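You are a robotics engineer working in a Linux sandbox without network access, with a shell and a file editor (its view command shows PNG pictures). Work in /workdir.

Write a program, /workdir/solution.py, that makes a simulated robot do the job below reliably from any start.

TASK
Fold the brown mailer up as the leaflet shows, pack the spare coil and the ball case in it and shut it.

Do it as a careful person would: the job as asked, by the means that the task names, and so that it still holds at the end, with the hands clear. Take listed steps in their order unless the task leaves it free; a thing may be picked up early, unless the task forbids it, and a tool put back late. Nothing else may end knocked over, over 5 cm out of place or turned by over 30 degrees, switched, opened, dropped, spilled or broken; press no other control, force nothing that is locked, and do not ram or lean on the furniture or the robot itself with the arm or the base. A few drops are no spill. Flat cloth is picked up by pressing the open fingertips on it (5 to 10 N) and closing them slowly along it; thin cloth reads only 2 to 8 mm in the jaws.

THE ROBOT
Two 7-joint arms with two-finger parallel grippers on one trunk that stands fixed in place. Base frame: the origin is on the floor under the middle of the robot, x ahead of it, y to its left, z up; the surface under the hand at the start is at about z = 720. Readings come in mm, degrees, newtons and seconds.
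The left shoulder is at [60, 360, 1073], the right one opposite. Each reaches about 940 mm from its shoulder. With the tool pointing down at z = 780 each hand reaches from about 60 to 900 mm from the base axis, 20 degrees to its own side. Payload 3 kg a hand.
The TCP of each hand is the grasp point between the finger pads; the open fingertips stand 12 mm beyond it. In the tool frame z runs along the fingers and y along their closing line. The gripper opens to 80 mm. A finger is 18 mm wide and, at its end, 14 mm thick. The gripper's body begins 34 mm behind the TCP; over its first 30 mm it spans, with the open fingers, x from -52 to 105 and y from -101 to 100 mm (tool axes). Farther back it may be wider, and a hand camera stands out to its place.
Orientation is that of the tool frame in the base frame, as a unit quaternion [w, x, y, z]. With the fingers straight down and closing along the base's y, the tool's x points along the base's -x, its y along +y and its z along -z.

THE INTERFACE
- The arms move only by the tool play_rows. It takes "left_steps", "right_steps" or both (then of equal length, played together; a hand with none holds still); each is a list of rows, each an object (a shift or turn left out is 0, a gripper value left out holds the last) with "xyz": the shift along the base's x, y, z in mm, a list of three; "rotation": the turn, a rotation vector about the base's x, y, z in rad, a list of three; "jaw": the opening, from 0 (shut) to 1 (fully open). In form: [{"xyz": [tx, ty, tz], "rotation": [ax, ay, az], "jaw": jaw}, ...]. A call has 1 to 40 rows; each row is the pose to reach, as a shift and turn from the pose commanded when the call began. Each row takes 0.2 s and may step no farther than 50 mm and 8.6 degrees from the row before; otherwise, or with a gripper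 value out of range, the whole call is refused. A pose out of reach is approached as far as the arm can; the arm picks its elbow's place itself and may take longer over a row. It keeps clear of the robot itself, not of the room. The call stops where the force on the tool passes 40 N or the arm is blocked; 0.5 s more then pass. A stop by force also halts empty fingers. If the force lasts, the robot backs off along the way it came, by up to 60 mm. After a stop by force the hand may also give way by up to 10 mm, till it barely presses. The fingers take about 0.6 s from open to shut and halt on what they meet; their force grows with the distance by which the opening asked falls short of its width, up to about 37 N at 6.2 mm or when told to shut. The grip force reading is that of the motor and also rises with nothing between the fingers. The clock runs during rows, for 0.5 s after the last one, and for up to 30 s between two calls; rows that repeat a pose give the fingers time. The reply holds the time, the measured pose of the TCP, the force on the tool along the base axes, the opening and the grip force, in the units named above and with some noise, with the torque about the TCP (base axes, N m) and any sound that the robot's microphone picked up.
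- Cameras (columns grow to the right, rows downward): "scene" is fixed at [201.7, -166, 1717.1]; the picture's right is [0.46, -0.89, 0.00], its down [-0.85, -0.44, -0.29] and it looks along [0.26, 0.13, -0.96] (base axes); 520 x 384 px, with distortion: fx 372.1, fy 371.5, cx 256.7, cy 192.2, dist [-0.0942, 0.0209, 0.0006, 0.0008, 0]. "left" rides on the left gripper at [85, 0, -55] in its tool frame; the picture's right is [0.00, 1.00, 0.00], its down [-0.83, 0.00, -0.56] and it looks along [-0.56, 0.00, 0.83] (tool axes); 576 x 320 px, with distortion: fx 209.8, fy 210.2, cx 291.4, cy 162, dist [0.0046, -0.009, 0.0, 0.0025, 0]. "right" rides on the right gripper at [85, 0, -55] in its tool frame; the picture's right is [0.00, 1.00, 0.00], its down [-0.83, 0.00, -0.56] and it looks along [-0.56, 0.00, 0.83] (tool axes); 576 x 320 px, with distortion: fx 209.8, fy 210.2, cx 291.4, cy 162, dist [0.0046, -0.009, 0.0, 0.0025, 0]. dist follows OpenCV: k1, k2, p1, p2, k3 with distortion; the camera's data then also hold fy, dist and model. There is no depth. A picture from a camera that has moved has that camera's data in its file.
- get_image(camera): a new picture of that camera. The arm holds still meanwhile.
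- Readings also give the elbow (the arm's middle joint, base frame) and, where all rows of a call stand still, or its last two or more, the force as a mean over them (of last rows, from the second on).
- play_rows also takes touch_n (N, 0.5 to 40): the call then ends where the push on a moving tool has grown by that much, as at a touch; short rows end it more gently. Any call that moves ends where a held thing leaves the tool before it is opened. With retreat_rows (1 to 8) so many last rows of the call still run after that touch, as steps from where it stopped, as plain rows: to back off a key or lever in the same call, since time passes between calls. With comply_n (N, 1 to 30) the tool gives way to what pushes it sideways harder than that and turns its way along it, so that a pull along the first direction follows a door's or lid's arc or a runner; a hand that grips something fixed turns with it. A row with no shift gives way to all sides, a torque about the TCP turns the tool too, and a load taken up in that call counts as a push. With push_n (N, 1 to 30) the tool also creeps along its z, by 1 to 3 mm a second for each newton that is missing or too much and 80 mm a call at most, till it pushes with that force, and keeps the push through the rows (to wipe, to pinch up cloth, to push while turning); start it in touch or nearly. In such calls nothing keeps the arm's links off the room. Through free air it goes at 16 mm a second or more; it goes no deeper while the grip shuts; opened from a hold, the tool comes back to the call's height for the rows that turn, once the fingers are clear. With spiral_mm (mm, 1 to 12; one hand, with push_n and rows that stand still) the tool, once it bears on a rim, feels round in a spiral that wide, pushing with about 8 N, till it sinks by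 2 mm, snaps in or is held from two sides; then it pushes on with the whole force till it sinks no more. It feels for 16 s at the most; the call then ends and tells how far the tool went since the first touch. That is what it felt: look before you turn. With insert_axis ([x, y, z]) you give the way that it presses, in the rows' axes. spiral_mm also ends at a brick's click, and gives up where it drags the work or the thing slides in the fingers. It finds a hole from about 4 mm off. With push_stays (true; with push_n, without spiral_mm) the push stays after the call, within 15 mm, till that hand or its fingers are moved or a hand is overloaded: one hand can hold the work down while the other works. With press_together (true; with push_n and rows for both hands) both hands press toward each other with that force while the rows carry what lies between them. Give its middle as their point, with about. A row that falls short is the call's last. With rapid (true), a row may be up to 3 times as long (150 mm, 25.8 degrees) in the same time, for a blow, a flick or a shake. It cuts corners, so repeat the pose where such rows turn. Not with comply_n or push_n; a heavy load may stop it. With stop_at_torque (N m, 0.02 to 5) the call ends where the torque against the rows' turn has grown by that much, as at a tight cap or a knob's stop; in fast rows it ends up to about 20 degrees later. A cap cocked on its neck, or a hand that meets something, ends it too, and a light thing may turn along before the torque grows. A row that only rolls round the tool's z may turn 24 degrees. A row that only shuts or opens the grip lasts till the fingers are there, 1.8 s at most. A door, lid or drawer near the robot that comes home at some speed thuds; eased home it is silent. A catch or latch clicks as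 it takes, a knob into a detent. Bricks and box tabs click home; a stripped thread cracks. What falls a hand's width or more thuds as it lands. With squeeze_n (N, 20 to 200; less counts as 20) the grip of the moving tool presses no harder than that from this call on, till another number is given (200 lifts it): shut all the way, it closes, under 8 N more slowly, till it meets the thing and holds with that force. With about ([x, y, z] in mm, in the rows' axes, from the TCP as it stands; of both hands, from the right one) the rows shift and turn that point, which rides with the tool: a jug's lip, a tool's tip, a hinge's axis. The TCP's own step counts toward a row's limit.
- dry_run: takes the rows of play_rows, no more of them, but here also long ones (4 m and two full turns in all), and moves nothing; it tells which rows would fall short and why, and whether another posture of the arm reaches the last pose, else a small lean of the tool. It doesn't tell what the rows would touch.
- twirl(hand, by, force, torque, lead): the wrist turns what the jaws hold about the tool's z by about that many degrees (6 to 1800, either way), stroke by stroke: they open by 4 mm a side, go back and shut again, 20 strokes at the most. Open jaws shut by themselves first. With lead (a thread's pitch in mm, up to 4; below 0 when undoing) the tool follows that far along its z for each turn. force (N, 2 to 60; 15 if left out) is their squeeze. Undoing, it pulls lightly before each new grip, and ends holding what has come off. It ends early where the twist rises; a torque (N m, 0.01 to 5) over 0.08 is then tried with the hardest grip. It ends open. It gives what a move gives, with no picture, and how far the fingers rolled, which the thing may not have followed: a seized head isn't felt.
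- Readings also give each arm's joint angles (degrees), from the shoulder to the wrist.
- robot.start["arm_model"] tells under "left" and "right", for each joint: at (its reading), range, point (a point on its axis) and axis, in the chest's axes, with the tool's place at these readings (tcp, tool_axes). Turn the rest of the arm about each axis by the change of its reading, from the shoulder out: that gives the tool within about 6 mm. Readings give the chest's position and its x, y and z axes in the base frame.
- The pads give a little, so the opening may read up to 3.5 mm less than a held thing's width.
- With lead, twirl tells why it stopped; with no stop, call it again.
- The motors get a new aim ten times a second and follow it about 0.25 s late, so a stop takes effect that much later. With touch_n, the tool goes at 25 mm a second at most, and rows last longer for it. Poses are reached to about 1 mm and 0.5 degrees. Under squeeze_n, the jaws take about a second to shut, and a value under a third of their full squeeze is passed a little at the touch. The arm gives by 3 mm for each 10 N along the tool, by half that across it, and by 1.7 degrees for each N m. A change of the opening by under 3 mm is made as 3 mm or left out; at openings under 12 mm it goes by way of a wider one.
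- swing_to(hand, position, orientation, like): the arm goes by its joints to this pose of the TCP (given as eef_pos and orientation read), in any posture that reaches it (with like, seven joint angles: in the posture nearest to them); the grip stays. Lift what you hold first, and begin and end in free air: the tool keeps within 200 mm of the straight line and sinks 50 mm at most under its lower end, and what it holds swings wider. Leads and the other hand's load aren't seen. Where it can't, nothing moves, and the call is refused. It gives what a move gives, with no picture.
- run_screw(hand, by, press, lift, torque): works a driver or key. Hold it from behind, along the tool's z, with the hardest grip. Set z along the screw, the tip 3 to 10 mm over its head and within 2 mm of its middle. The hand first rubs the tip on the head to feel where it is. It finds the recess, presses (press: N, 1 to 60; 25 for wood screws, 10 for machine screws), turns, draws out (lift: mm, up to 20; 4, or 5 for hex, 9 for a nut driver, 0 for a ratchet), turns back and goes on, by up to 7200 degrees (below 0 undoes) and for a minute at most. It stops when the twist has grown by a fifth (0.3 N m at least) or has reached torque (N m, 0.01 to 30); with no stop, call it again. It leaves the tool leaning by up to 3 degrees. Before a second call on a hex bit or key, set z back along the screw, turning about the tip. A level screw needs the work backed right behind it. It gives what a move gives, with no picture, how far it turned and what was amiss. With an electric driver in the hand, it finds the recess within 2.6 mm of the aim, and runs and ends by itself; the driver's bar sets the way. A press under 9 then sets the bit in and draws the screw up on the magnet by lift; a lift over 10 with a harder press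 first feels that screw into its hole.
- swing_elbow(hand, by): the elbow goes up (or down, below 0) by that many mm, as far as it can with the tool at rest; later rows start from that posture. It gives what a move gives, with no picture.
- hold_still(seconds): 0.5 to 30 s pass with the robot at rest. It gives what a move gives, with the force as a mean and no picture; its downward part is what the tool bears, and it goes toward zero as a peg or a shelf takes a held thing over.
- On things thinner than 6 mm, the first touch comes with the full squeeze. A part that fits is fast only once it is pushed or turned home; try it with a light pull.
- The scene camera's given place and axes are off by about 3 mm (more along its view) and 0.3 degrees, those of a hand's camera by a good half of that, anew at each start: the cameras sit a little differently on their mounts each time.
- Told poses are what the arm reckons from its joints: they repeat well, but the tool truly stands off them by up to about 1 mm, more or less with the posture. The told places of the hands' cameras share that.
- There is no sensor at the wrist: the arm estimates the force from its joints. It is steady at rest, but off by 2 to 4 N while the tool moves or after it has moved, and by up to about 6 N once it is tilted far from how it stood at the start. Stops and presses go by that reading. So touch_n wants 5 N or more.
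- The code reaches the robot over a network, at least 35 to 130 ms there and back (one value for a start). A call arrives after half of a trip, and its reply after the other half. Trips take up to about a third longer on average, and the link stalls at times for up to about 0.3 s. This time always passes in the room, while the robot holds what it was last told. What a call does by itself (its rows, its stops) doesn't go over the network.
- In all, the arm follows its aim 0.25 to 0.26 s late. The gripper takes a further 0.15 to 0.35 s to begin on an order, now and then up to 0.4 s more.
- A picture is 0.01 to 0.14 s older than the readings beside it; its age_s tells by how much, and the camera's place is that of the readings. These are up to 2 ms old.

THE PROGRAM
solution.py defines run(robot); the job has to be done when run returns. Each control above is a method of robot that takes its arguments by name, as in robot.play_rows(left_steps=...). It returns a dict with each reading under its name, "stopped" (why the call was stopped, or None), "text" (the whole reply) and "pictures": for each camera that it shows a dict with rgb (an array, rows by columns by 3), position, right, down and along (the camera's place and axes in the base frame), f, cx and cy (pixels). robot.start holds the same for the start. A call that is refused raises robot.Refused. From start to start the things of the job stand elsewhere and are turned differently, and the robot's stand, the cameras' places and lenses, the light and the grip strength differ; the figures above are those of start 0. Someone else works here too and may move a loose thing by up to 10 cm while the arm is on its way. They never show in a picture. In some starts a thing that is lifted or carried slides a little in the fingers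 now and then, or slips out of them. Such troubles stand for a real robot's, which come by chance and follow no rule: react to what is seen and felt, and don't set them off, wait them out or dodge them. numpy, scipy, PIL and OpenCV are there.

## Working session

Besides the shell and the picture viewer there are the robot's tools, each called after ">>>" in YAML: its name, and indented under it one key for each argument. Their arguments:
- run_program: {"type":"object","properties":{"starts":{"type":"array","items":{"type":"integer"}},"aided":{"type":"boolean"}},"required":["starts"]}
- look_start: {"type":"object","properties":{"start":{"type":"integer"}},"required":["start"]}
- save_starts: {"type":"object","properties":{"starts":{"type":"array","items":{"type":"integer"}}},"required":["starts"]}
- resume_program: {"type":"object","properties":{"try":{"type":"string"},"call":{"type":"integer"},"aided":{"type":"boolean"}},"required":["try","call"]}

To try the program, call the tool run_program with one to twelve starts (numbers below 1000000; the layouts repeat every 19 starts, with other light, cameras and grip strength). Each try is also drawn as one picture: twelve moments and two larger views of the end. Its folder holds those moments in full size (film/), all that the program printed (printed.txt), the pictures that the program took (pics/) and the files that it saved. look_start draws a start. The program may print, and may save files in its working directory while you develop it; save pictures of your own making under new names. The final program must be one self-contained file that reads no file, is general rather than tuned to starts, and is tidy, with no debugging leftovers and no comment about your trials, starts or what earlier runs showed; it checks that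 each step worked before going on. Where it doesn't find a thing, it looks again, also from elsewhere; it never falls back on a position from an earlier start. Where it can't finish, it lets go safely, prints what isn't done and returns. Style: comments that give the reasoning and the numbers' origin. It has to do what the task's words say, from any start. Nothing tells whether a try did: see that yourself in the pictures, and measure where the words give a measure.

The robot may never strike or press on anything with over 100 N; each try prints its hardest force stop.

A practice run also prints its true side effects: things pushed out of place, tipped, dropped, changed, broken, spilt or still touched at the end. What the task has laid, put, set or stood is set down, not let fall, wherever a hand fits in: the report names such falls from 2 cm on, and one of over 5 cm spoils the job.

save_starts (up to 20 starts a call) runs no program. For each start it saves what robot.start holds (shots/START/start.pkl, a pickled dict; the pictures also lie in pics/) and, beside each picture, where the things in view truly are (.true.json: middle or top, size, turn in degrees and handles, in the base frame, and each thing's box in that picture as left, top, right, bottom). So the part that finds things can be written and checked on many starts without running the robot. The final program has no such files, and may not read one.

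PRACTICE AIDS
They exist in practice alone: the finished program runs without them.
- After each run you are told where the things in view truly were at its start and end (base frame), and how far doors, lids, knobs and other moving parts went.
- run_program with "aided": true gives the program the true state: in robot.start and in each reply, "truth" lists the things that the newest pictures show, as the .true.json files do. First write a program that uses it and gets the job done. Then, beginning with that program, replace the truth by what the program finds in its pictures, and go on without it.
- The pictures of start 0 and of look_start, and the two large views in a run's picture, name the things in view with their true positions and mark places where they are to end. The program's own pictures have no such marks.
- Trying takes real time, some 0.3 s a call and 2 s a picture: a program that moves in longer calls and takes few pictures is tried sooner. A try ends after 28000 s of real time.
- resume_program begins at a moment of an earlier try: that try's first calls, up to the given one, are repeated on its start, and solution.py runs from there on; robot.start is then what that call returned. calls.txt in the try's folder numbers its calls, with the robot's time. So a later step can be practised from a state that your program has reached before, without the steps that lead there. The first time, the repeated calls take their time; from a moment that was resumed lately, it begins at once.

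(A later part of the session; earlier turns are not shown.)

View /workdir/runs/089_start102/film.png

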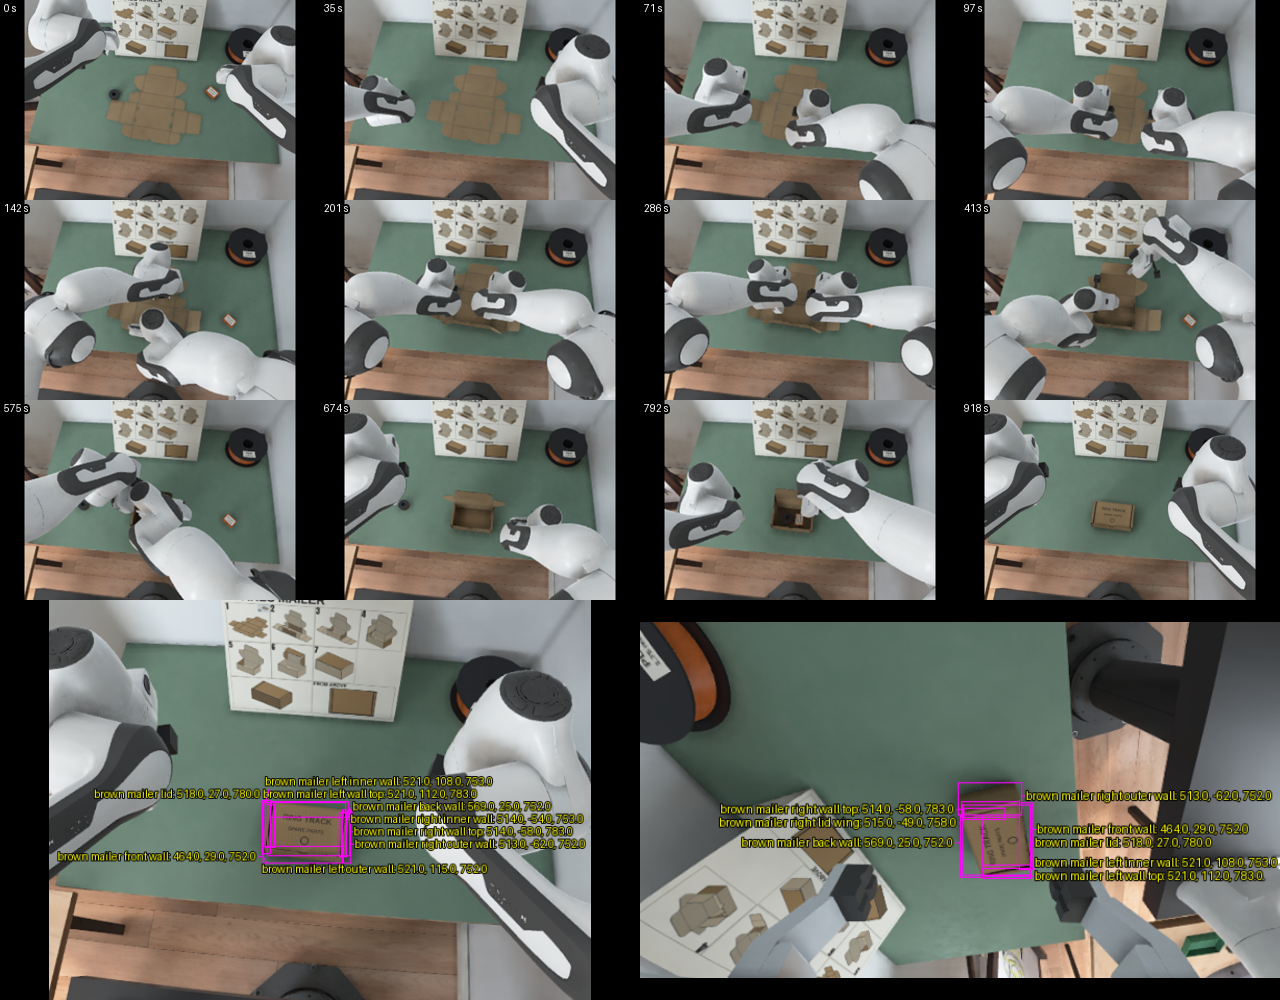

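```bash
cd /workdir; cat > dev/mont.py <<'E'
import sys
from PIL import Image, ImageDraw
out, cols = sys.argv[1], int(sys.argv[2]); fs = sys.argv[3:]
ims=[Image.open(f).convert('RGB').resize((576,320)) for f in fs]
W=Image.new('RGB',(576*cols,320*((len(ims)+cols-1)//cols)))
for i,(f,im) in enumerate(zip(fs,ims)):
    ImageDraw.Draw(im).text((4,4),f.replace('runs/','').replace('pics/',''),fill=(255,255,0))
    W.paste(im,(576*(i%cols),320*(i//cols)))
W.save(out)
E
R=runs/089_start
python3 dev/mont.py /tmp/m1.png 3 ${R}100/pics/424_left.png ${R}101/pics/422_left.png ${R}102/pics/433_left.png ${R}103/pics/444_left.png ${R}104/pics/390_left.png ${R}105/pics/415_left.png
python3 dev/mont.py /tmp/m2.png 3 ${R}102/pics/391_left.png ${R}102/pics/402_left.png ${R}102/pics/405_left.png ${R}102/pics/416_left.png ${R}105/pics/376_left.png ${R}105/pics/384_left.png ${R}105/pics/387_left.png ${R}105/pics/399_left.png ${R}101/pics/009_right.png
sed -n 386,432p ${R}102/calls.txt | tr '\n' ';'; echo; sed -n 372,400p ${R}105/calls.txt| tr '\n' ';'; echo; sed -n 1,45p ${R}101/calls.txt| tr '\n' ';'
```

```text
386 757.4 s play_rows;387 758.6 s play_rows;388 759.9 s play_rows;389 761.9 s play_rows;390 762.0 s get_image;391 766.1 s play_rows;392 769.5 s play_rows;393 775.9 s play_rows;394 786.4 s hold_still;395 788.3 s play_rows;396 789.5 s play_rows;397 792.0 s play_rows;398 793.5 s swing_to;399 795.2 s play_rows;400 796.4 s play_rows;401 797.7 s play_rows;402 799.2 s play_rows;403 801.6 s play_rows;404 803.0 s swing_to;405 804.2 s play_rows;406 804.2 s get_image;407 804.3 s get_image;408 806.6 s play_rows;409 807.8 s play_rows;410 809.1 s play_rows;411 810.9 s play_rows;412 810.9 s get_image;413 815.0 s play_rows;414 818.4 s play_rows;415 824.8 s play_rows;416 835.3 s hold_still;417 837.1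 s play_rows;418 838.2 s play_rows;419 840.8 s play_rows;420 842.2 s swing_to;421 843.6 s play_rows;422 844.7 s play_rows;423 846.3 s play_rows;424 847.6 s play_rows;425 850.0 s play_rows;426 851.5 s swing_to;427 852.6 s play_rows;428 852.6 s get_image;429 852.7 s get_image;430 855.4 s play_rows;431 856.6 s play_rows;432 857.9 s play_rows;
372 773.6 s play_rows;373 773.7 s get_image;374 777.9 s play_rows;375 781.3 s play_rows;376 787.7 s play_rows;377 798.3 s hold_still;378 800.2 s play_rows;379 801.5 s play_rows;380 804.1 s play_rows;381 805.6 s swing_to;382 807.2 s play_rows;383 808.5 s play_rows;384 809.9 s play_rows;385 811.3 s play_rows;386 813.7 s play_rows;387 815.3 s swing_to;388 816.5 s play_rows;389 816.6 s get_image;390 816.8 s get_image;391 819.2 s play_rows;392 820.4 s play_rows;393 822.0 s play_rows;394 823.9 s play_rows;395 824.0 s get_image;396 828.1 s play_rows;397 831.5 s play_rows;398 838.0 s play_rows;399 848.6 s hold_still;400 850.4 s play_rows;
1 3.4 s play_rows;2 3.4 s get_image;3 3.5 s get_image;4 5.8 s play_rows;5 5.9 s get_image;6 6.0 s get_image;7 9.6 s play_rows;8 9.7 s get_image;9 11.5 s play_rows;10 12.7 s play_rows;11 15.7 s play_rows;12 18.3 s play_rows;13 19.6 s swing_to;14 20.6 s play_rows;15 22.4 s swing_to;16 24.0 s play_rows;17 25.6 s play_rows;18 25.7 s get_image;19 25.8 s get_image;20 28.1 s play_rows;21 28.1 s get_image;22 28.2 s get_image;23 32.4 s play_rows;24 33.5 s play_rows;25 42.1 s play_rows;26 45.1 s play_rows;27 46.7 s play_rows;28 47.8 s play_rows;29 50.9 s swing_to;30 52.1 s play_rows;31 54.7 s swing_to;32 56.2 s play_rows;33 56.3 s get_image;34 56.4 s get_image;35 59.7 s play_rows;36 60.9 s play_rows;37 68.5 s play_rows;38 70.1 s play_rows;39 71.2 s play_rows;40 74.0 s swing_to;41 75.2 s play_rows;42 77.8 s swing_to;43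 79.4 s play_rows;44 79.5 s get_image;45 79.5 s get_image;
```

View /tmp/m1.png

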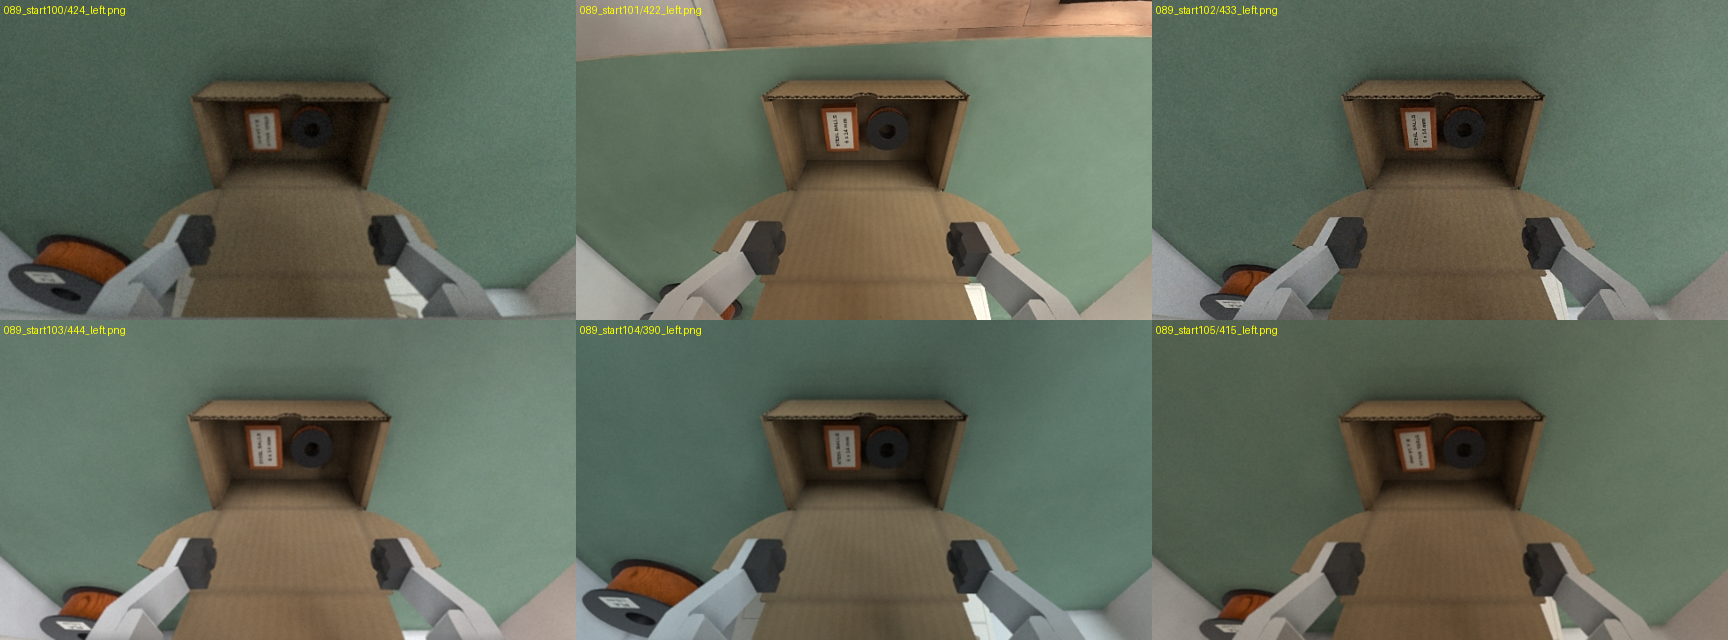

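View /tmp/m2.png

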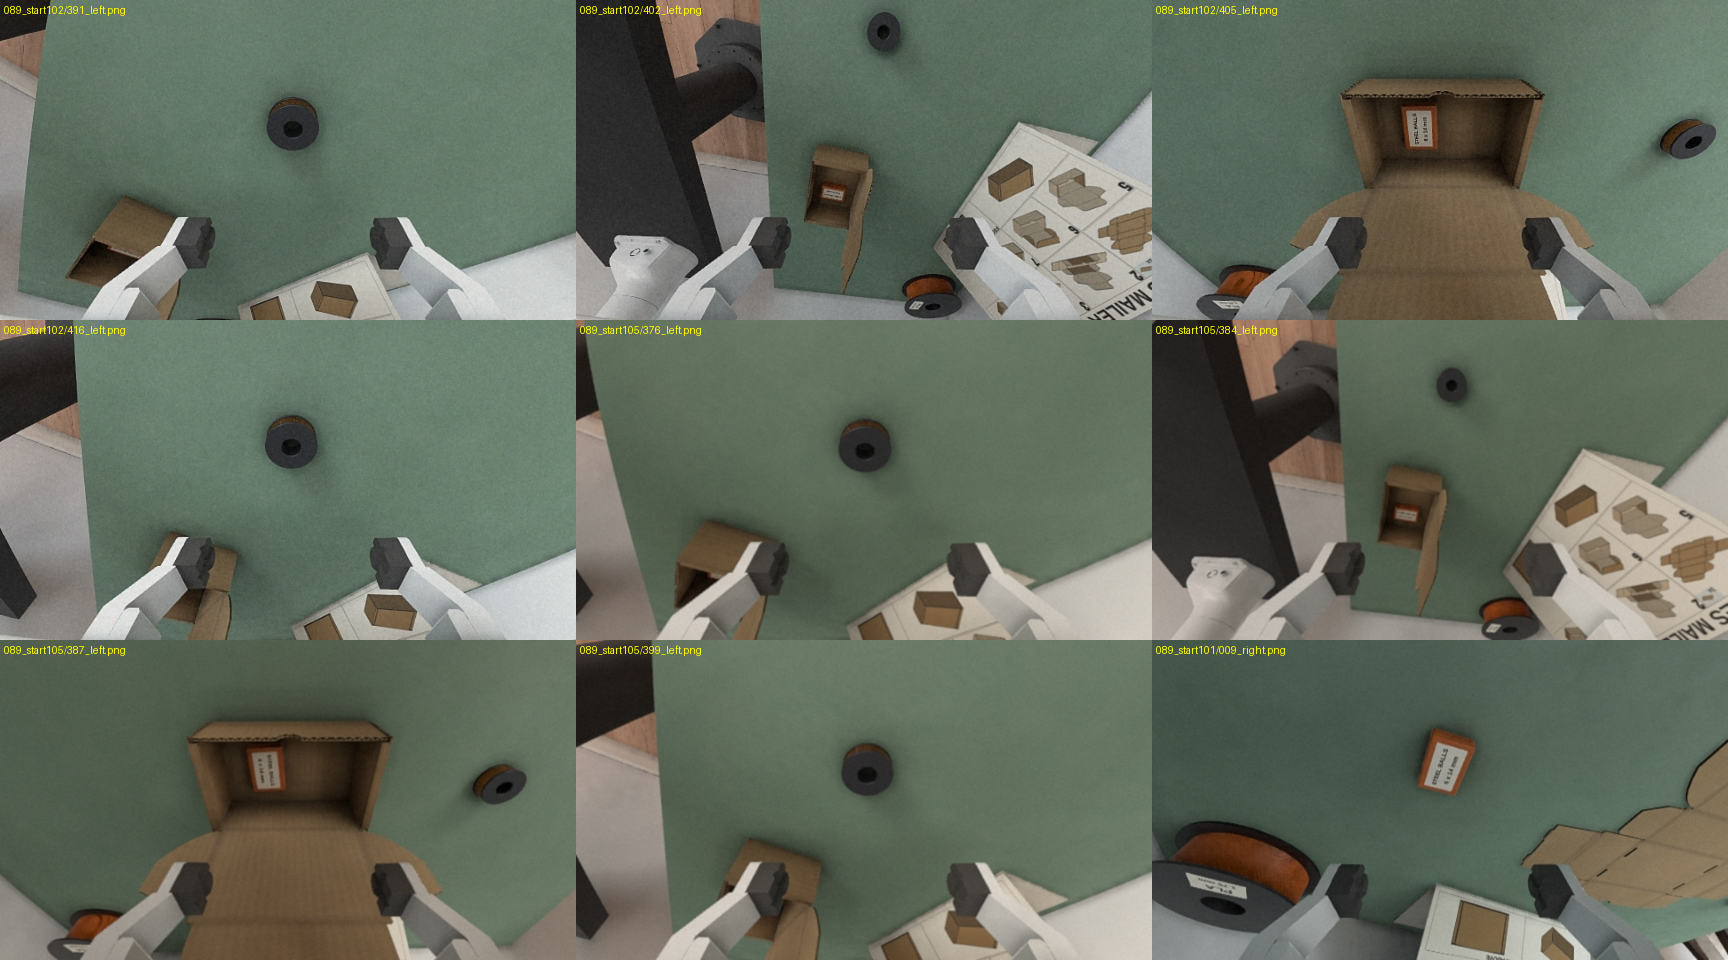

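>>> run_program:
  starts: [106,107,108,109,110,111,112]

```text
start 106: the program ran to its end; ended at 964 s after 449 calls; force stops 3, the hardest at 40 N; side effects: none; picture: runs/090_start106/film.png
truly, at the start (base frame, mm): brown mailer middle [504.0, -37.0, 721.0], turned 26.0 degrees; spare coil middle [603.0, 268.0, 729.0], turned 33.0 degrees; brown mailer inside top [502.0, -34.0, 723.0], turned 26.0 degrees; ball case middle [537.0, -367.0, 729.0], turned 96.0 degrees; brown mailer left front ear middle [442.0, -158.0, 721.0], turned to -0.0 degrees (shut 90.0, open 0.0); brown mailer front wall middle [540.0, -112.0, 721.0], turned to 0.0 degrees (shut 90.0, open 0.0); brown mailer right lid wing middle [521.0, 154.0, 721.0], turned to 0.0 degrees (shut 90.0, open 0.0); brown mailer left outer wall middle [397.0, -89.0, 721.0], turned to -0.0 degrees (shut 90.0, open 0.0); brown mailer left wall top middle [366.0, -104.0, 721.0], turned to -0.0 degrees (shut 90.0, open 0.0); brown mailer right front ear middle [636.0, -63.0, 721.0], turned to -0.0 degrees (shut 90.0, open 0.0); brown mailer right back ear middle [565.0, 83.0, 721.0], turned to 0.0 degrees (shut 90.0, open 0.0); brown mailer left inner wall middle [336.0, -119.0, 721.0], turned to -0.0 degrees (shut 90.0, open 0.0); brown mailer lid middle [432.0, 111.0, 721.0], turned to -0.0 degrees (shut 90.0, open 0.0); brown mailer tuck flap middle [398.0, 180.0, 721.0], turned to -0.0 degrees (shut 90.0, open 0.0); brown mailer right outer wall middle [611.0, 15.0, 721.0], turned to -0.0 degrees (shut 90.0, open 0.0); brown mailer right inner wall middle [671.0, 44.0, 721.0], turned to 0.0 degrees (shut 90.0, open 0.0)
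truly, at the end (base frame, mm): brown mailer left wall top middle [513.0, 113.0, 783.0], turned to 88.2 degrees (shut 90.0, open 0.0); brown mailer right wall top middle [506.0, -57.0, 783.0], turned to 88.3 degrees (shut 90.0, open 0.0); brown mailer left outer wall middle [513.0, 116.0, 752.0], turned to 89.5 degrees (shut 90.0, open 0.0); brown mailer right outer wall middle [506.0, -61.0, 752.0], turned to 89.5 degrees (shut 90.0, open 0.0); brown mailer left lid wing middle [514.0, 104.0, 758.0], turned to 91.7 degrees (shut 90.0, open 0.0); brown mailer right lid wing middle [508.0, -48.0, 758.0], turned to 92.3 degrees (shut 90.0, open 0.0); brown mailer left inner wall middle [513.0, 109.0, 753.0], turned to 91.1 degrees (shut 90.0, open 0.0); brown mailer right inner wall middle [506.0, -54.0, 753.0], turned to 91.0 degrees (shut 90.0, open 0.0); brown mailer lid middle [510.0, 28.0, 780.0], turned to 91.5 degrees (shut 90.0, open 0.0); brown mailer back wall middle [561.0, 26.0, 752.0], turned to 91.1 degrees (shut 90.0, open 0.0); brown mailer front wall middle [457.0, 30.0, 752.0], turned to 89.3 degrees (shut 90.0, open 0.0)
truly, parts that move: brown mailer left front ear turns from 90 (shut) to 0 (open) degrees: -0 at the start, -29.6 to 142.5 on the way, 89.4 at the end; brown mailer front wall turns from 90 (shut) to 0 (open) degrees: 0 at the start, 0 to 147.4 on the way, 89.3 at the end; brown mailer right lid wing turns from 90 (shut) to 0 (open) degrees: 0 at the start, 0 to 154.7 on the way, 92.3 at the end; brown mailer left outer wall turns from 90 (shut) to 0 (open) degrees: -0 at the start, -1.4 to 90.5 on the way, 89.5 at the end; brown mailer left wall top turns from 90 (shut) to 0 (open) degrees: -0 at the start, -1.1 to 89.5 on the way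, 88.2 at the end; brown mailer right front ear turns from 90 (shut) to 0 (open) degrees: -0 at the start, -29.6 to 142.7 on the way, 89.4 at the end; brown mailer right back ear turns from 90 (shut) to 0 (open) degrees: 0 at the start, 0 to 146.6 on the way, 89.5 at the end; brown mailer left inner wall turns from 90 (shut) to 0 (open) degrees: -0 at the start, -0 to 131.7 on the way, 91.1 at the end
The mailer is folded, packed and shut.

start 107: the program ran to its end; ended at 946 s after 453 calls; force stops 2, the hardest at 40 N; side effects: none; picture: runs/090_start107/film.png
truly, at the start (base frame, mm): brown mailer middle [412.0, 16.0, 721.0], turned -78.0 degrees; spare coil middle [576.0, 246.0, 729.0], turned 111.0 degrees; brown mailer inside top [416.0, 16.0, 723.0], turned -78.0 degrees; ball case middle [616.0, -269.0, 729.0], turned 99.0 degrees; brown mailer left lid wing middle [553.0, 147.0, 721.0], turned to 0.0 degrees (shut 90.0, open 0.0); brown mailer right inner wall middle [451.0, -167.0, 721.0], turned to 0.0 degrees (shut 90.0, open 0.0); brown mailer left back ear middle [470.0, 138.0, 721.0], turned to 0.0 degrees (shut 90.0, open 0.0); brown mailer tuck flap middle [649.0, 66.0, 721.0], turned to -0.0 degrees (shut 90.0, open 0.0); brown mailer lid middle [573.0, 50.0, 721.0], turned to -0.0 degrees (shut 90.0, open 0.0); brown mailer right wall top middle [444.0, -134.0, 721.0], turned to 0.0 degrees (shut 90.0, open 0.0); brown mailer back wall middle [494.0, 33.0, 721.0], turned to -0.0 degrees (shut 90.0, open 0.0); brown mailer right back ear middle [515.0, -73.0, 721.0], turned to 0.0 degrees (shut 90.0, open 0.0); brown mailer right outer wall middle [437.0, -101.0, 721.0], turned to -0.0 degrees (shut 90.0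, open 0.0); brown mailer left wall top middle [381.0, 165.0, 721.0], turned to 0.0 degrees (shut 90.0, open 0.0); brown mailer left outer wall middle [388.0, 132.0, 721.0], turned to -0.0 degrees (shut 90.0, open 0.0); brown mailer left inner wall middle [374.0, 198.0, 721.0], turned to 0.0 degrees (shut 90.0, open 0.0)
truly, at the end (base frame, mm): brown mailer right wall top middle [509.0, -56.0, 783.0], turned to 90.3 degrees (shut 90.0, open 0.0); brown mailer left wall top middle [513.0, 114.0, 783.0], turned to 88.5 degrees (shut 90.0, open 0.0); brown mailer right outer wall middle [509.0, -60.0, 752.0], turned to 89.5 degrees (shut 90.0, open 0.0); brown mailer right lid wing middle [511.0, -47.0, 758.0], turned to 92.7 degrees (shut 90.0, open 0.0); brown mailer right inner wall middle [509.0, -52.0, 753.0], turned to 89.1 degrees (shut 90.0, open 0.0); brown mailer left outer wall middle [513.0, 117.0, 752.0], turned to 89.5 degrees (shut 90.0, open 0.0); brown mailer left lid wing middle [514.0, 106.0, 758.0], turned to 90.0 degrees (shut 90.0, open 0.0); brown mailer left inner wall middle [513.0, 110.0, 753.0], turned to 90.8 degrees (shut 90.0, open 0.0); brown mailer lid middle [512.0, 29.0, 781.0], turned to 91.2 degrees (shut 90.0, open 0.0); brown mailer back wall middle [563.0, 28.0, 752.0], turned to 90.9 degrees (shut 90.0, open 0.0); brown mailer front wall middle [458.0, 30.0, 752.0], turned to 89.5 degrees (shut 90.0, open 0.0); leaflet middle [821.0, -16.0, 853.0], turned -92.0 degrees
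truly, parts that move: brown mailer left lid wing turns from 90 (shut) to 0 (open) degrees: 0 at the start, 0 to 151.9 on the way, 90 at the end; brown mailer right inner wall turns from 90 (shut) to 0 (open) degrees: 0 at the start, 0 to 137 on the way, 89.1 at the end; brown mailer left back ear turns from 90 (shut) to 0 (open) degrees: 0 at the start, 0 to 146.9 on the way, 89.5 at the end; brown mailer tuck flap turns from 90 (shut) to 0 (open) degrees: -0 at the start, -8.3 to 113.6 on the way, 88.4 at the end; brown mailer lid turns from 90 (shut) to 0 (open) degrees: -0 at the start, -2.1 to 91.2 on the way, 91.2 at the end; brown mailer right wall top turns from 90 (shut) to 0 (open) degrees: 0 at the start, -0.5 to 91.8 on the way, 90.3 at the end; brown mailer back wall turns from 90 (shut) to 0 (open) degrees: -0 at the start, -0 to 91.3 on the way, 90.9 at the end; brown mailer right back ear turns from 90 (shut) to 0 (open) degrees: 0 at the start, 0 to 145.5 on the way, 89.5 at the end
The mailer is folded, packed and shut.

start 108: the program ran to its end; ended at 920 s after 446 calls; force stops 1, the hardest at 40 N; side effects: none; picture: runs/090_start108/film.png
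truly, at the start (base frame, mm): brown mailer middle [593.0, 75.0, 721.0], turned -132.0 degrees; spare coil middle [721.0, 412.0, 729.0], turned -151.0 degrees; brown mailer inside top [596.0, 72.0, 723.0], turned -132.0 degrees; ball case middle [704.0, -171.0, 729.0], turned 99.0 degrees; brown mailer left front ear middle [604.0, 210.0, 721.0], turned to -0.0 degrees (shut 90.0, open 0.0); brown mailer right lid wing middle [650.0, -109.0, 721.0], turned to 0.0 degrees (shut 90.0, open 0.0); brown mailer left wall top middle [695.0, 189.0, 721.0], turned to 0.0 degrees (shut 90.0, open 0.0); brown mailer left inner wall middle [717.0, 214.0, 721.0], turned to 0.0 degrees (shut 90.0, open 0.0); brown mailer left outer wall middle [672.0, 164.0, 721.0], turned to -0.0 degrees (shut 90.0, open 0.0); brown mailer front wall middle [531.0, 130.0, 721.0], turned to 0.0 degrees (shut 90.0, open 0.0); brown mailer right back ear middle [582.0, -60.0, 721.0], turned to 0.0 degrees (shut 90.0, open 0.0); brown mailer lid middle [716.0, -34.0, 721.0], turned to -0.0 degrees (shut 90.0, open 0.0); brown mailer tuck flap middle [774.0, -86.0, 721.0], turned to -0.0 degrees (shut 90.0, open 0.0); brown mailer right inner wall middle [469.0, -64.0, 721.0], turned to 0.0 degrees (shut 90.0, open 0.0); brown mailer right wall top middle [491.0, -39.0, 721.0], turned to 0.0 degrees (shut 90.0, open 0.0); brown mailer right outer wall middle [514.0, -14.0, 721.0], turned to -0.0 degrees (shut 90.0, open 0.0)
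truly, at the end (base frame, mm): brown mailer left wall top middle [561.0, 112.0, 783.0], turned to 88.4 degrees (shut 90.0, open 0.0); brown mailer right wall top middle [553.0, -58.0, 783.0], turned to 89.3 degrees (shut 90.0, open 0.0); brown mailer left outer wall middle [561.0, 116.0, 752.0], turned to 89.5 degrees (shut 90.0, open 0.0); brown mailer left lid wing middle [562.0, 103.0, 758.0], turned to 93.4 degrees (shut 90.0, open 0.0); brown mailer right outer wall middle [553.0, -61.0, 752.0], turned to 89.5 degrees (shut 90.0, open 0.0); brown mailer left inner wall middle [561.0, 109.0, 753.0], turned to 90.9 degrees (shut 90.0, open 0.0); brown mailer right lid wing middle [555.0, -49.0, 758.0], turned to 92.0 degrees (shut 90.0, open 0.0); brown mailer right inner wall middle [553.0, -54.0, 753.0], turned to 90.1 degrees (shut 90.0, open 0.0); brown mailer lid middle [557.0, 27.0, 780.0], turned to 91.5 degrees (shut 90.0, open 0.0); brown mailer front wall middle [504.0, 30.0, 752.0], turned to 89.3 degrees (shut 90.0, open 0.0); brown mailer back wall middle [609.0, 25.0, 752.0], turned to 91.1 degrees (shut 90.0, open 0.0)
truly, parts that move: brown mailer left front ear turns from 90 (shut) to 0 (open) degrees: -0 at the start, -27.9 to 142.5 on the way, 89.4 at the end; brown mailer right lid wing turns from 90 (shut) to 0 (open) degrees: 0 at the start, 0 to 154.5 on the way, 92 at the end; brown mailer left wall top turns from 90 (shut) to 0 (open) degrees: 0 at the start, -0.2 to 90.1 on the way, 88.4 at the end; brown mailer left inner wall turns from 90 (shut) to 0 (open) degrees: 0 at the start, 0 to 132.2 on the way, 90.9 at the end; brown mailer left outer wall turns from 90 (shut) to 0 (open) degrees: -0 at the start, -0.9 to 90.5 on the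 way, 89.5 at the end; brown mailer front wall turns from 90 (shut) to 0 (open) degrees: 0 at the start, 0 to 147 on the way, 89.3 at the end; brown mailer right back ear turns from 90 (shut) to 0 (open) degrees: 0 at the start, 0 to 144.8 on the way, 89.5 at the end; brown mailer lid turns from 90 (shut) to 0 (open) degrees: -0 at the start, -1 to 91.5 on the way, 91.5 at the end
The mailer is folded, packed and shut.

start 109: the program ran to its end; ended at 928 s after 444 calls; force stops 0; side effects: none; picture: runs/090_start109/film.png
truly, at the start (base frame, mm): brown mailer middle [573.0, 5.0, 721.0], turned -142.0 degrees; spare coil middle [497.0, 309.0, 729.0], turned 108.0 degrees; brown mailer inside top [576.0, 2.0, 723.0], turned -142.0 degrees; ball case middle [630.0, -275.0, 729.0], turned 145.0 degrees; brown mailer right lid wing middle [597.0, -186.0, 721.0], turned to 0.0 degrees (shut 90.0, open 0.0); brown mailer right back ear middle [539.0, -126.0, 721.0], turned to 0.0 degrees (shut 90.0, open 0.0); brown mailer right wall top middle [453.0, -89.0, 721.0], turned to 0.0 degrees (shut 90.0, open 0.0); brown mailer right inner wall middle [427.0, -110.0, 721.0], turned to 0.0 degrees (shut 90.0, open 0.0); brown mailer right outer wall middle [479.0, -69.0, 721.0], turned to -0.0 degrees (shut 90.0, open 0.0); brown mailer lid middle [675.0, -124.0, 721.0], turned to -0.0 degrees (shut 90.0, open 0.0); brown mailer back wall middle [624.0, -61.0, 721.0], turned to -0.0 degrees (shut 90.0, open 0.0); brown mailer left front ear middle [608.0, 136.0, 721.0], turned to -0.0 degrees (shut 90.0, open 0.0); brown mailer tuck flap middle [723.0, -186.0, 721.0], turned to -0.0 degrees (shut 90.0, open 0.0); brown mailer left inner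 wall middle [719.0, 120.0, 721.0], turned to 0.0 degrees (shut 90.0, open 0.0); brown mailer left wall top middle [693.0, 99.0, 721.0], turned to 0.0 degrees (shut 90.0, open 0.0); brown mailer right front ear middle [438.0, 2.0, 721.0], turned to -0.0 degrees (shut 90.0, open 0.0)
truly, at the end (base frame, mm): brown mailer left wall top middle [529.0, 110.0, 783.0], turned to 88.3 degrees (shut 90.0, open 0.0); brown mailer right wall top middle [524.0, -61.0, 783.0], turned to 89.2 degrees (shut 90.0, open 0.0); brown mailer left outer wall middle [529.0, 113.0, 752.0], turned to 89.5 degrees (shut 90.0, open 0.0); brown mailer left lid wing middle [530.0, 101.0, 758.0], turned to 91.8 degrees (shut 90.0, open 0.0); brown mailer right outer wall middle [523.0, -64.0, 752.0], turned to 89.5 degrees (shut 90.0, open 0.0); brown mailer right lid wing middle [525.0, -52.0, 758.0], turned to 91.9 degrees (shut 90.0, open 0.0); brown mailer left inner wall middle [528.0, 106.0, 753.0], turned to 91.0 degrees (shut 90.0, open 0.0); brown mailer right inner wall middle [524.0, -57.0, 753.0], turned to 90.2 degrees (shut 90.0, open 0.0); brown mailer lid middle [526.0, 25.0, 780.0], turned to 91.5 degrees (shut 90.0, open 0.0); brown mailer front wall middle [473.0, 26.0, 752.0], turned to 89.3 degrees (shut 90.0, open 0.0); brown mailer back wall middle [578.0, 23.0, 752.0], turned to 91.1 degrees (shut 90.0, open 0.0)
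truly, parts that move: brown mailer right lid wing turns from 90 (shut) to 0 (open) degrees: 0 at the start, 0 to 154.6 on the way, 91.9 at the end; brown mailer right back ear turns from 90 (shut) to 0 (open) degrees: 0 at the start, 0 to 145.4 on the way, 89.5 at the end; brown mailer right wall top turns from 90 (shut) to 0 (open) degrees: 0 at the start, -0.7 to 90.7 on the way, 89.2 at the end; brown mailer right inner wall turns from 90 (shut) to 0 (open) degrees: 0 at the start, 0 to 138.1 on the way, 90.2 at the end; brown mailer right outer wall turns from 90 (shut) to 0 (open) degrees: -0 at the start, -2.6 to 90.5 on the way, 89.5 at the end; brown mailer lid turns from 90 (shut) to 0 (open) degrees: -0 at the start, -2.2 to 91.5 on the way, 91.5 at the end; brown mailer back wall turns from 90 (shut) to 0 (open) degrees: -0 at the start, -0 to 91.3 on the way, 91.1 at the end; brown mailer left front ear turns from 90 (shut) to 0 (open) degrees: -0 at the start, -29.9 to 143.2 on the way, 89.4 at the end
The mailer is folded, packed and shut.

start 110: the program ran to its end; ended at 933 s after 446 calls; force stops 1, the hardest at 40 N; side effects: none; picture: runs/090_start110/film.png
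truly, at the start (base frame, mm): brown mailer middle [491.0, 86.0, 721.0], turned -125.0 degrees; spare coil middle [633.0, 281.0, 729.0], turned -51.0 degrees; brown mailer inside top [494.0, 84.0, 723.0], turned -125.0 degrees; ball case middle [600.0, -195.0, 729.0], turned -172.0 degrees; brown mailer right lid wing middle [568.0, -90.0, 721.0], turned to 0.0 degrees (shut 90.0, open 0.0); brown mailer right back ear middle [495.0, -49.0, 721.0], turned to 0.0 degrees (shut 90.0, open 0.0); brown mailer tuck flap middle [688.0, -54.0, 721.0], turned to -0.0 degrees (shut 90.0, open 0.0); brown mailer lid middle [625.0, -9.0, 721.0], turned to -0.0 degrees (shut 90.0, open 0.0); brown mailer back wall middle [559.0, 38.0, 721.0], turned to -0.0 degrees (shut 90.0, open 0.0); brown mailer right outer wall middle [422.0, -11.0, 721.0], turned to -0.0 degrees (shut 90.0, open 0.0); brown mailer right wall top middle [402.0, -38.0, 721.0], turned to 0.0 degrees (shut 90.0, open 0.0); brown mailer right inner wall middle [383.0, -65.0, 721.0], turned to 0.0 degrees (shut 90.0, open 0.0); brown mailer left front ear middle [487.0, 222.0, 721.0], turned to -0.0 degrees (shut 90.0, open 0.0); brown mailer left lid wing middle [683.0, 72.0, 721.0], turned to 0.0 degrees (shut 90.0, open 0.0); brown mailer left wall top middle [579.0, 211.0, 721.0], turned to 0.0 degrees (shut 90.0, open 0.0); brown mailer left inner wall middle [599.0, 238.0, 721.0], turned to 0.0 degrees (shut 90.0, open 0.0)
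truly, at the end (base frame, mm): brown mailer right wall top middle [505.0, -60.0, 783.0], turned to 89.6 degrees (shut 90.0, open 0.0); brown mailer left wall top middle [508.0, 110.0, 783.0], turned to 89.1 degrees (shut 90.0, open 0.0); brown mailer right outer wall middle [505.0, -64.0, 752.0], turned to 89.5 degrees (shut 90.0, open 0.0); brown mailer left outer wall middle [508.0, 114.0, 752.0], turned to 89.5 degrees (shut 90.0, open 0.0); brown mailer right lid wing middle [506.0, -51.0, 758.0], turned to 91.5 degrees (shut 90.0, open 0.0); brown mailer left lid wing middle [509.0, 101.0, 758.0], turned to 92.0 degrees (shut 90.0, open 0.0); brown mailer right inner wall middle [505.0, -56.0, 753.0], turned to 89.8 degrees (shut 90.0, open 0.0); brown mailer left inner wall middle [508.0, 106.0, 753.0], turned to 90.3 degrees (shut 90.0, open 0.0); brown mailer lid middle [507.0, 25.0, 780.0], turned to 91.5 degrees (shut 90.0, open 0.0); brown mailer back wall middle [558.0, 24.0, 752.0], turned to 91.1 degrees (shut 90.0, open 0.0); brown mailer front wall middle [454.0, 26.0, 752.0], turned to 89.3 degrees (shut 90.0, open 0.0)
truly, parts that move: brown mailer right lid wing turns from 90 (shut) to 0 (open) degrees: 0 at the start, 0 to 154.1 on the way, 91.5 at the end; brown mailer right back ear turns from 90 (shut) to 0 (open) degrees: 0 at the start, 0 to 145.8 on the way, 89.5 at the end; brown mailer tuck flap turns from 90 (shut) to 0 (open) degrees: -0 at the start, -7.9 to 113.1 on the way, 88.1 at the end; brown mailer lid turns from 90 (shut) to 0 (open) degrees: -0 at the start, -3.2 to 91.5 on the way, 91.5 at the end; brown mailer back wall turns from 90 (shut) to 0 (open) degrees: -0 at the start, -0 to 91.3 on the way, 91.1 at the end;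 brown mailer right outer wall turns from 90 (shut) to 0 (open) degrees: -0 at the start, -0.2 to 90.5 on the way, 89.5 at the end; brown mailer right wall top turns from 90 (shut) to 0 (open) degrees: 0 at the start, -0.9 to 91.1 on the way, 89.6 at the end; brown mailer right inner wall turns from 90 (shut) to 0 (open) degrees: 0 at the start, 0 to 136.8 on the way, 89.8 at the end
The mailer is folded, packed and shut.

start 111: the program ran to its end; ended at 945 s after 455 calls; force stops 2, the hardest at 40 N; side effects: none; picture: runs/090_start111/film.png
truly, at the start (base frame, mm): brown mailer middle [635.0, -32.0, 721.0], turned 71.0 degrees; spare coil middle [893.0, 382.0, 729.0], turned 63.0 degrees; brown mailer inside top [631.0, -31.0, 723.0], turned 71.0 degrees; ball case middle [795.0, -177.0, 729.0], turned -162.0 degrees; brown mailer left wall top middle [585.0, -177.0, 721.0], turned to 0.0 degrees (shut 90.0, open 0.0); brown mailer left inner wall middle [574.0, -208.0, 721.0], turned to 0.0 degrees (shut 90.0, open 0.0); brown mailer left outer wall middle [596.0, -145.0, 721.0], turned to -0.0 degrees (shut 90.0, open 0.0); brown mailer left front ear middle [677.0, -161.0, 721.0], turned to -0.0 degrees (shut 90.0, open 0.0); brown mailer left back ear middle [523.0, -108.0, 721.0], turned to 0.0 degrees (shut 90.0, open 0.0); brown mailer front wall middle [713.0, -59.0, 721.0], turned to 0.0 degrees (shut 90.0, open 0.0); brown mailer back wall middle [557.0, -5.0, 721.0], turned to -0.0 degrees (shut 90.0, open 0.0); brown mailer left lid wing middle [447.0, -72.0, 721.0], turned to 0.0 degrees (shut 90.0, open 0.0); brown mailer lid middle [480.0, 22.0, 721.0], turned to -0.0 degrees (shut 90.0, open 0.0); brown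 mailer right front ear middle [748.0, 43.0, 721.0], turned to -0.0 degrees (shut 90.0, open 0.0); brown mailer right outer wall middle [674.0, 80.0, 721.0], turned to -0.0 degrees (shut 90.0, open 0.0); brown mailer right back ear middle [594.0, 96.0, 721.0], turned to 0.0 degrees (shut 90.0, open 0.0)
truly, at the end (base frame, mm): brown mailer right wall top middle [536.0, -57.0, 783.0], turned to 88.4 degrees (shut 90.0, open 0.0); brown mailer left wall top middle [539.0, 114.0, 783.0], turned to 89.5 degrees (shut 90.0, open 0.0); brown mailer right outer wall middle [536.0, -60.0, 752.0], turned to 89.5 degrees (shut 90.0, open 0.0); brown mailer left outer wall middle [539.0, 117.0, 752.0], turned to 89.5 degrees (shut 90.0, open 0.0); brown mailer right lid wing middle [537.0, -48.0, 758.0], turned to 92.3 degrees (shut 90.0, open 0.0); brown mailer left lid wing middle [540.0, 105.0, 758.0], turned to 92.4 degrees (shut 90.0, open 0.0); brown mailer right inner wall middle [536.0, -53.0, 753.0], turned to 91.0 degrees (shut 90.0, open 0.0); brown mailer left inner wall middle [539.0, 110.0, 753.0], turned to 89.8 degrees (shut 90.0, open 0.0); brown mailer lid middle [538.0, 29.0, 780.0], turned to 91.5 degrees (shut 90.0, open 0.0); brown mailer front wall middle [485.0, 30.0, 752.0], turned to 89.3 degrees (shut 90.0, open 0.0); brown mailer back wall middle [589.0, 27.0, 752.0], turned to 91.1 degrees (shut 90.0, open 0.0)
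truly, parts that move: brown mailer left wall top turns from 90 (shut) to 0 (open) degrees: 0 at the start, -1 to 91.2 on the way, 89.5 at the end; brown mailer left inner wall turns from 90 (shut) to 0 (open) degrees: 0 at the start, 0 to 131.8 on the way, 89.8 at the end; brown mailer left outer wall turns from 90 (shut) to 0 (open) degrees: -0 at the start, -4 to 90.5 on the way, 89.5 at the end; brown mailer left front ear turns from 90 (shut) to 0 (open) degrees: -0 at the start, -27.9 to 142.8 on the way, 89.4 at the end; brown mailer left back ear turns from 90 (shut) to 0 (open) degrees: 0 at the start, 0 to 144.6 on the way, 89.5 at the end; brown mailer front wall turns from 90 (shut) to 0 (open) degrees: 0 at the start, 0 to 146.9 on the way, 89.3 at the end; brown mailer back wall turns from 90 (shut) to 0 (open) degrees: -0 at the start, -0 to 91.3 on the way, 91.1 at the end; brown mailer left lid wing turns from 90 (shut) to 0 (open) degrees: 0 at the start, 0 to 155.5 on the way, 92.4 at the end
The mailer is folded, packed and shut.

start 112: the program ran to its end; ended at 921 s after 435 calls; force stops 2, the hardest at 40 N; side effects: none; picture: runs/090_start112/film.png
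truly, at the start (base frame, mm): brown mailer middle [377.0, 141.0, 721.0], turned -85.0 degrees; spare coil middle [579.0, 300.0, 729.0], turned -76.0 degrees; brown mailer inside top [381.0, 141.0, 723.0], turned -85.0 degrees; ball case middle [643.0, -284.0, 729.0], turned 172.0 degrees; brown mailer left back ear middle [448.0, 256.0, 721.0], turned to 0.0 degrees (shut 90.0, open 0.0); brown mailer left lid wing middle [531.0, 256.0, 721.0], turned to 0.0 degrees (shut 90.0, open 0.0); brown mailer left wall top middle [362.0, 293.0, 721.0], turned to 0.0 degrees (shut 90.0, open 0.0); brown mailer left inner wall middle [359.0, 326.0, 721.0], turned to 0.0 degrees (shut 90.0, open 0.0); brown mailer left outer wall middle [366.0, 260.0, 721.0], turned to -0.0 degrees (shut 90.0, open 0.0); brown mailer right inner wall middle [395.0, -44.0, 721.0], turned to 0.0 degrees (shut 90.0, open 0.0); brown mailer right back ear middle [468.0, 41.0, 721.0], turned to 0.0 degrees (shut 90.0, open 0.0); brown mailer right wall top middle [391.0, -11.0, 721.0], turned to 0.0 degrees (shut 90.0, open 0.0); brown mailer back wall middle [460.0, 149.0, 721.0], turned to -0.0 degrees (shut 90.0, open 0.0); brown mailer lid middle [541.0, 157.0, 721.0], turned to -0.0 degrees (shut 90.0, open 0.0); brown mailer right outer wall middle [388.0, 23.0, 721.0], turned to -0.0 degrees (shut 90.0, open 0.0); brown mailer right lid wing middle [550.0, 58.0, 721.0], turned to 0.0 degrees (shut 90.0, open 0.0)
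truly, at the end (base frame, mm): brown mailer right wall top middle [456.0, -54.0, 783.0], turned to 87.5 degrees (shut 90.0, open 0.0); brown mailer left wall top middle [461.0, 116.0, 783.0], turned to 88.7 degrees (shut 90.0, open 0.0); brown mailer right outer wall middle [456.0, -57.0, 752.0], turned to 89.5 degrees (shut 90.0, open 0.0); brown mailer left outer wall middle [461.0, 120.0, 752.0], turned to 89.5 degrees (shut 90.0, open 0.0); brown mailer right lid wing middle [458.0, -45.0, 758.0], turned to 92.5 degrees (shut 90.0, open 0.0); brown mailer left lid wing middle [462.0, 108.0, 758.0], turned to 90.4 degrees (shut 90.0, open 0.0); brown mailer right inner wall middle [457.0, -50.0, 753.0], turned to 91.8 degrees (shut 90.0, open 0.0); brown mailer left inner wall middle [461.0, 112.0, 753.0], turned to 90.7 degrees (shut 90.0, open 0.0); brown mailer lid middle [459.0, 31.0, 780.0], turned to 91.5 degrees (shut 90.0, open 0.0); brown mailer back wall middle [511.0, 30.0, 752.0], turned to 91.1 degrees (shut 90.0, open 0.0); brown mailer front wall middle [406.0, 32.0, 752.0], turned to 89.3 degrees (shut 90.0, open 0.0); leaflet middle [782.0, 22.0, 853.0], turned -95.0 degrees
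truly, parts that move: brown mailer left back ear turns from 90 (shut) to 0 (open) degrees: 0 at the start, 0 to 147.1 on the way, 89.5 at the end; brown mailer left lid wing turns from 90 (shut) to 0 (open) degrees: 0 at the start, 0 to 152.5 on the way, 90.4 at the end; brown mailer left wall top turns from 90 (shut) to 0 (open) degrees: 0 at the start, -0.8 to 90.6 on the way, 88.7 at the end; brown mailer left inner wall turns from 90 (shut) to 0 (open) degrees: 0 at the start, 0 to 133.3 on the way, 90.7 at the end; brown mailer left outer wall turns from 90 (shut) to 0 (open) degrees: -0 at the start, -2.2 to 90.5 on the way, 89.5 at the end; brown mailer right inner wall turns from 90 (shut) to 0 (open) degrees: 0 at the start, 0 to 137.7 on the way, 91.8 at the end; brown mailer right back ear turns from 90 (shut) to 0 (open) degrees: 0 at the start, 0 to 145.6 on the way, 89.5 at the end; brown mailer right wall top turns from 90 (shut) to 0 (open) degrees: 0 at the start, -0.5 to 89.1 on the way, 87.5 at the end
The mailer is folded, packed and shut.
```

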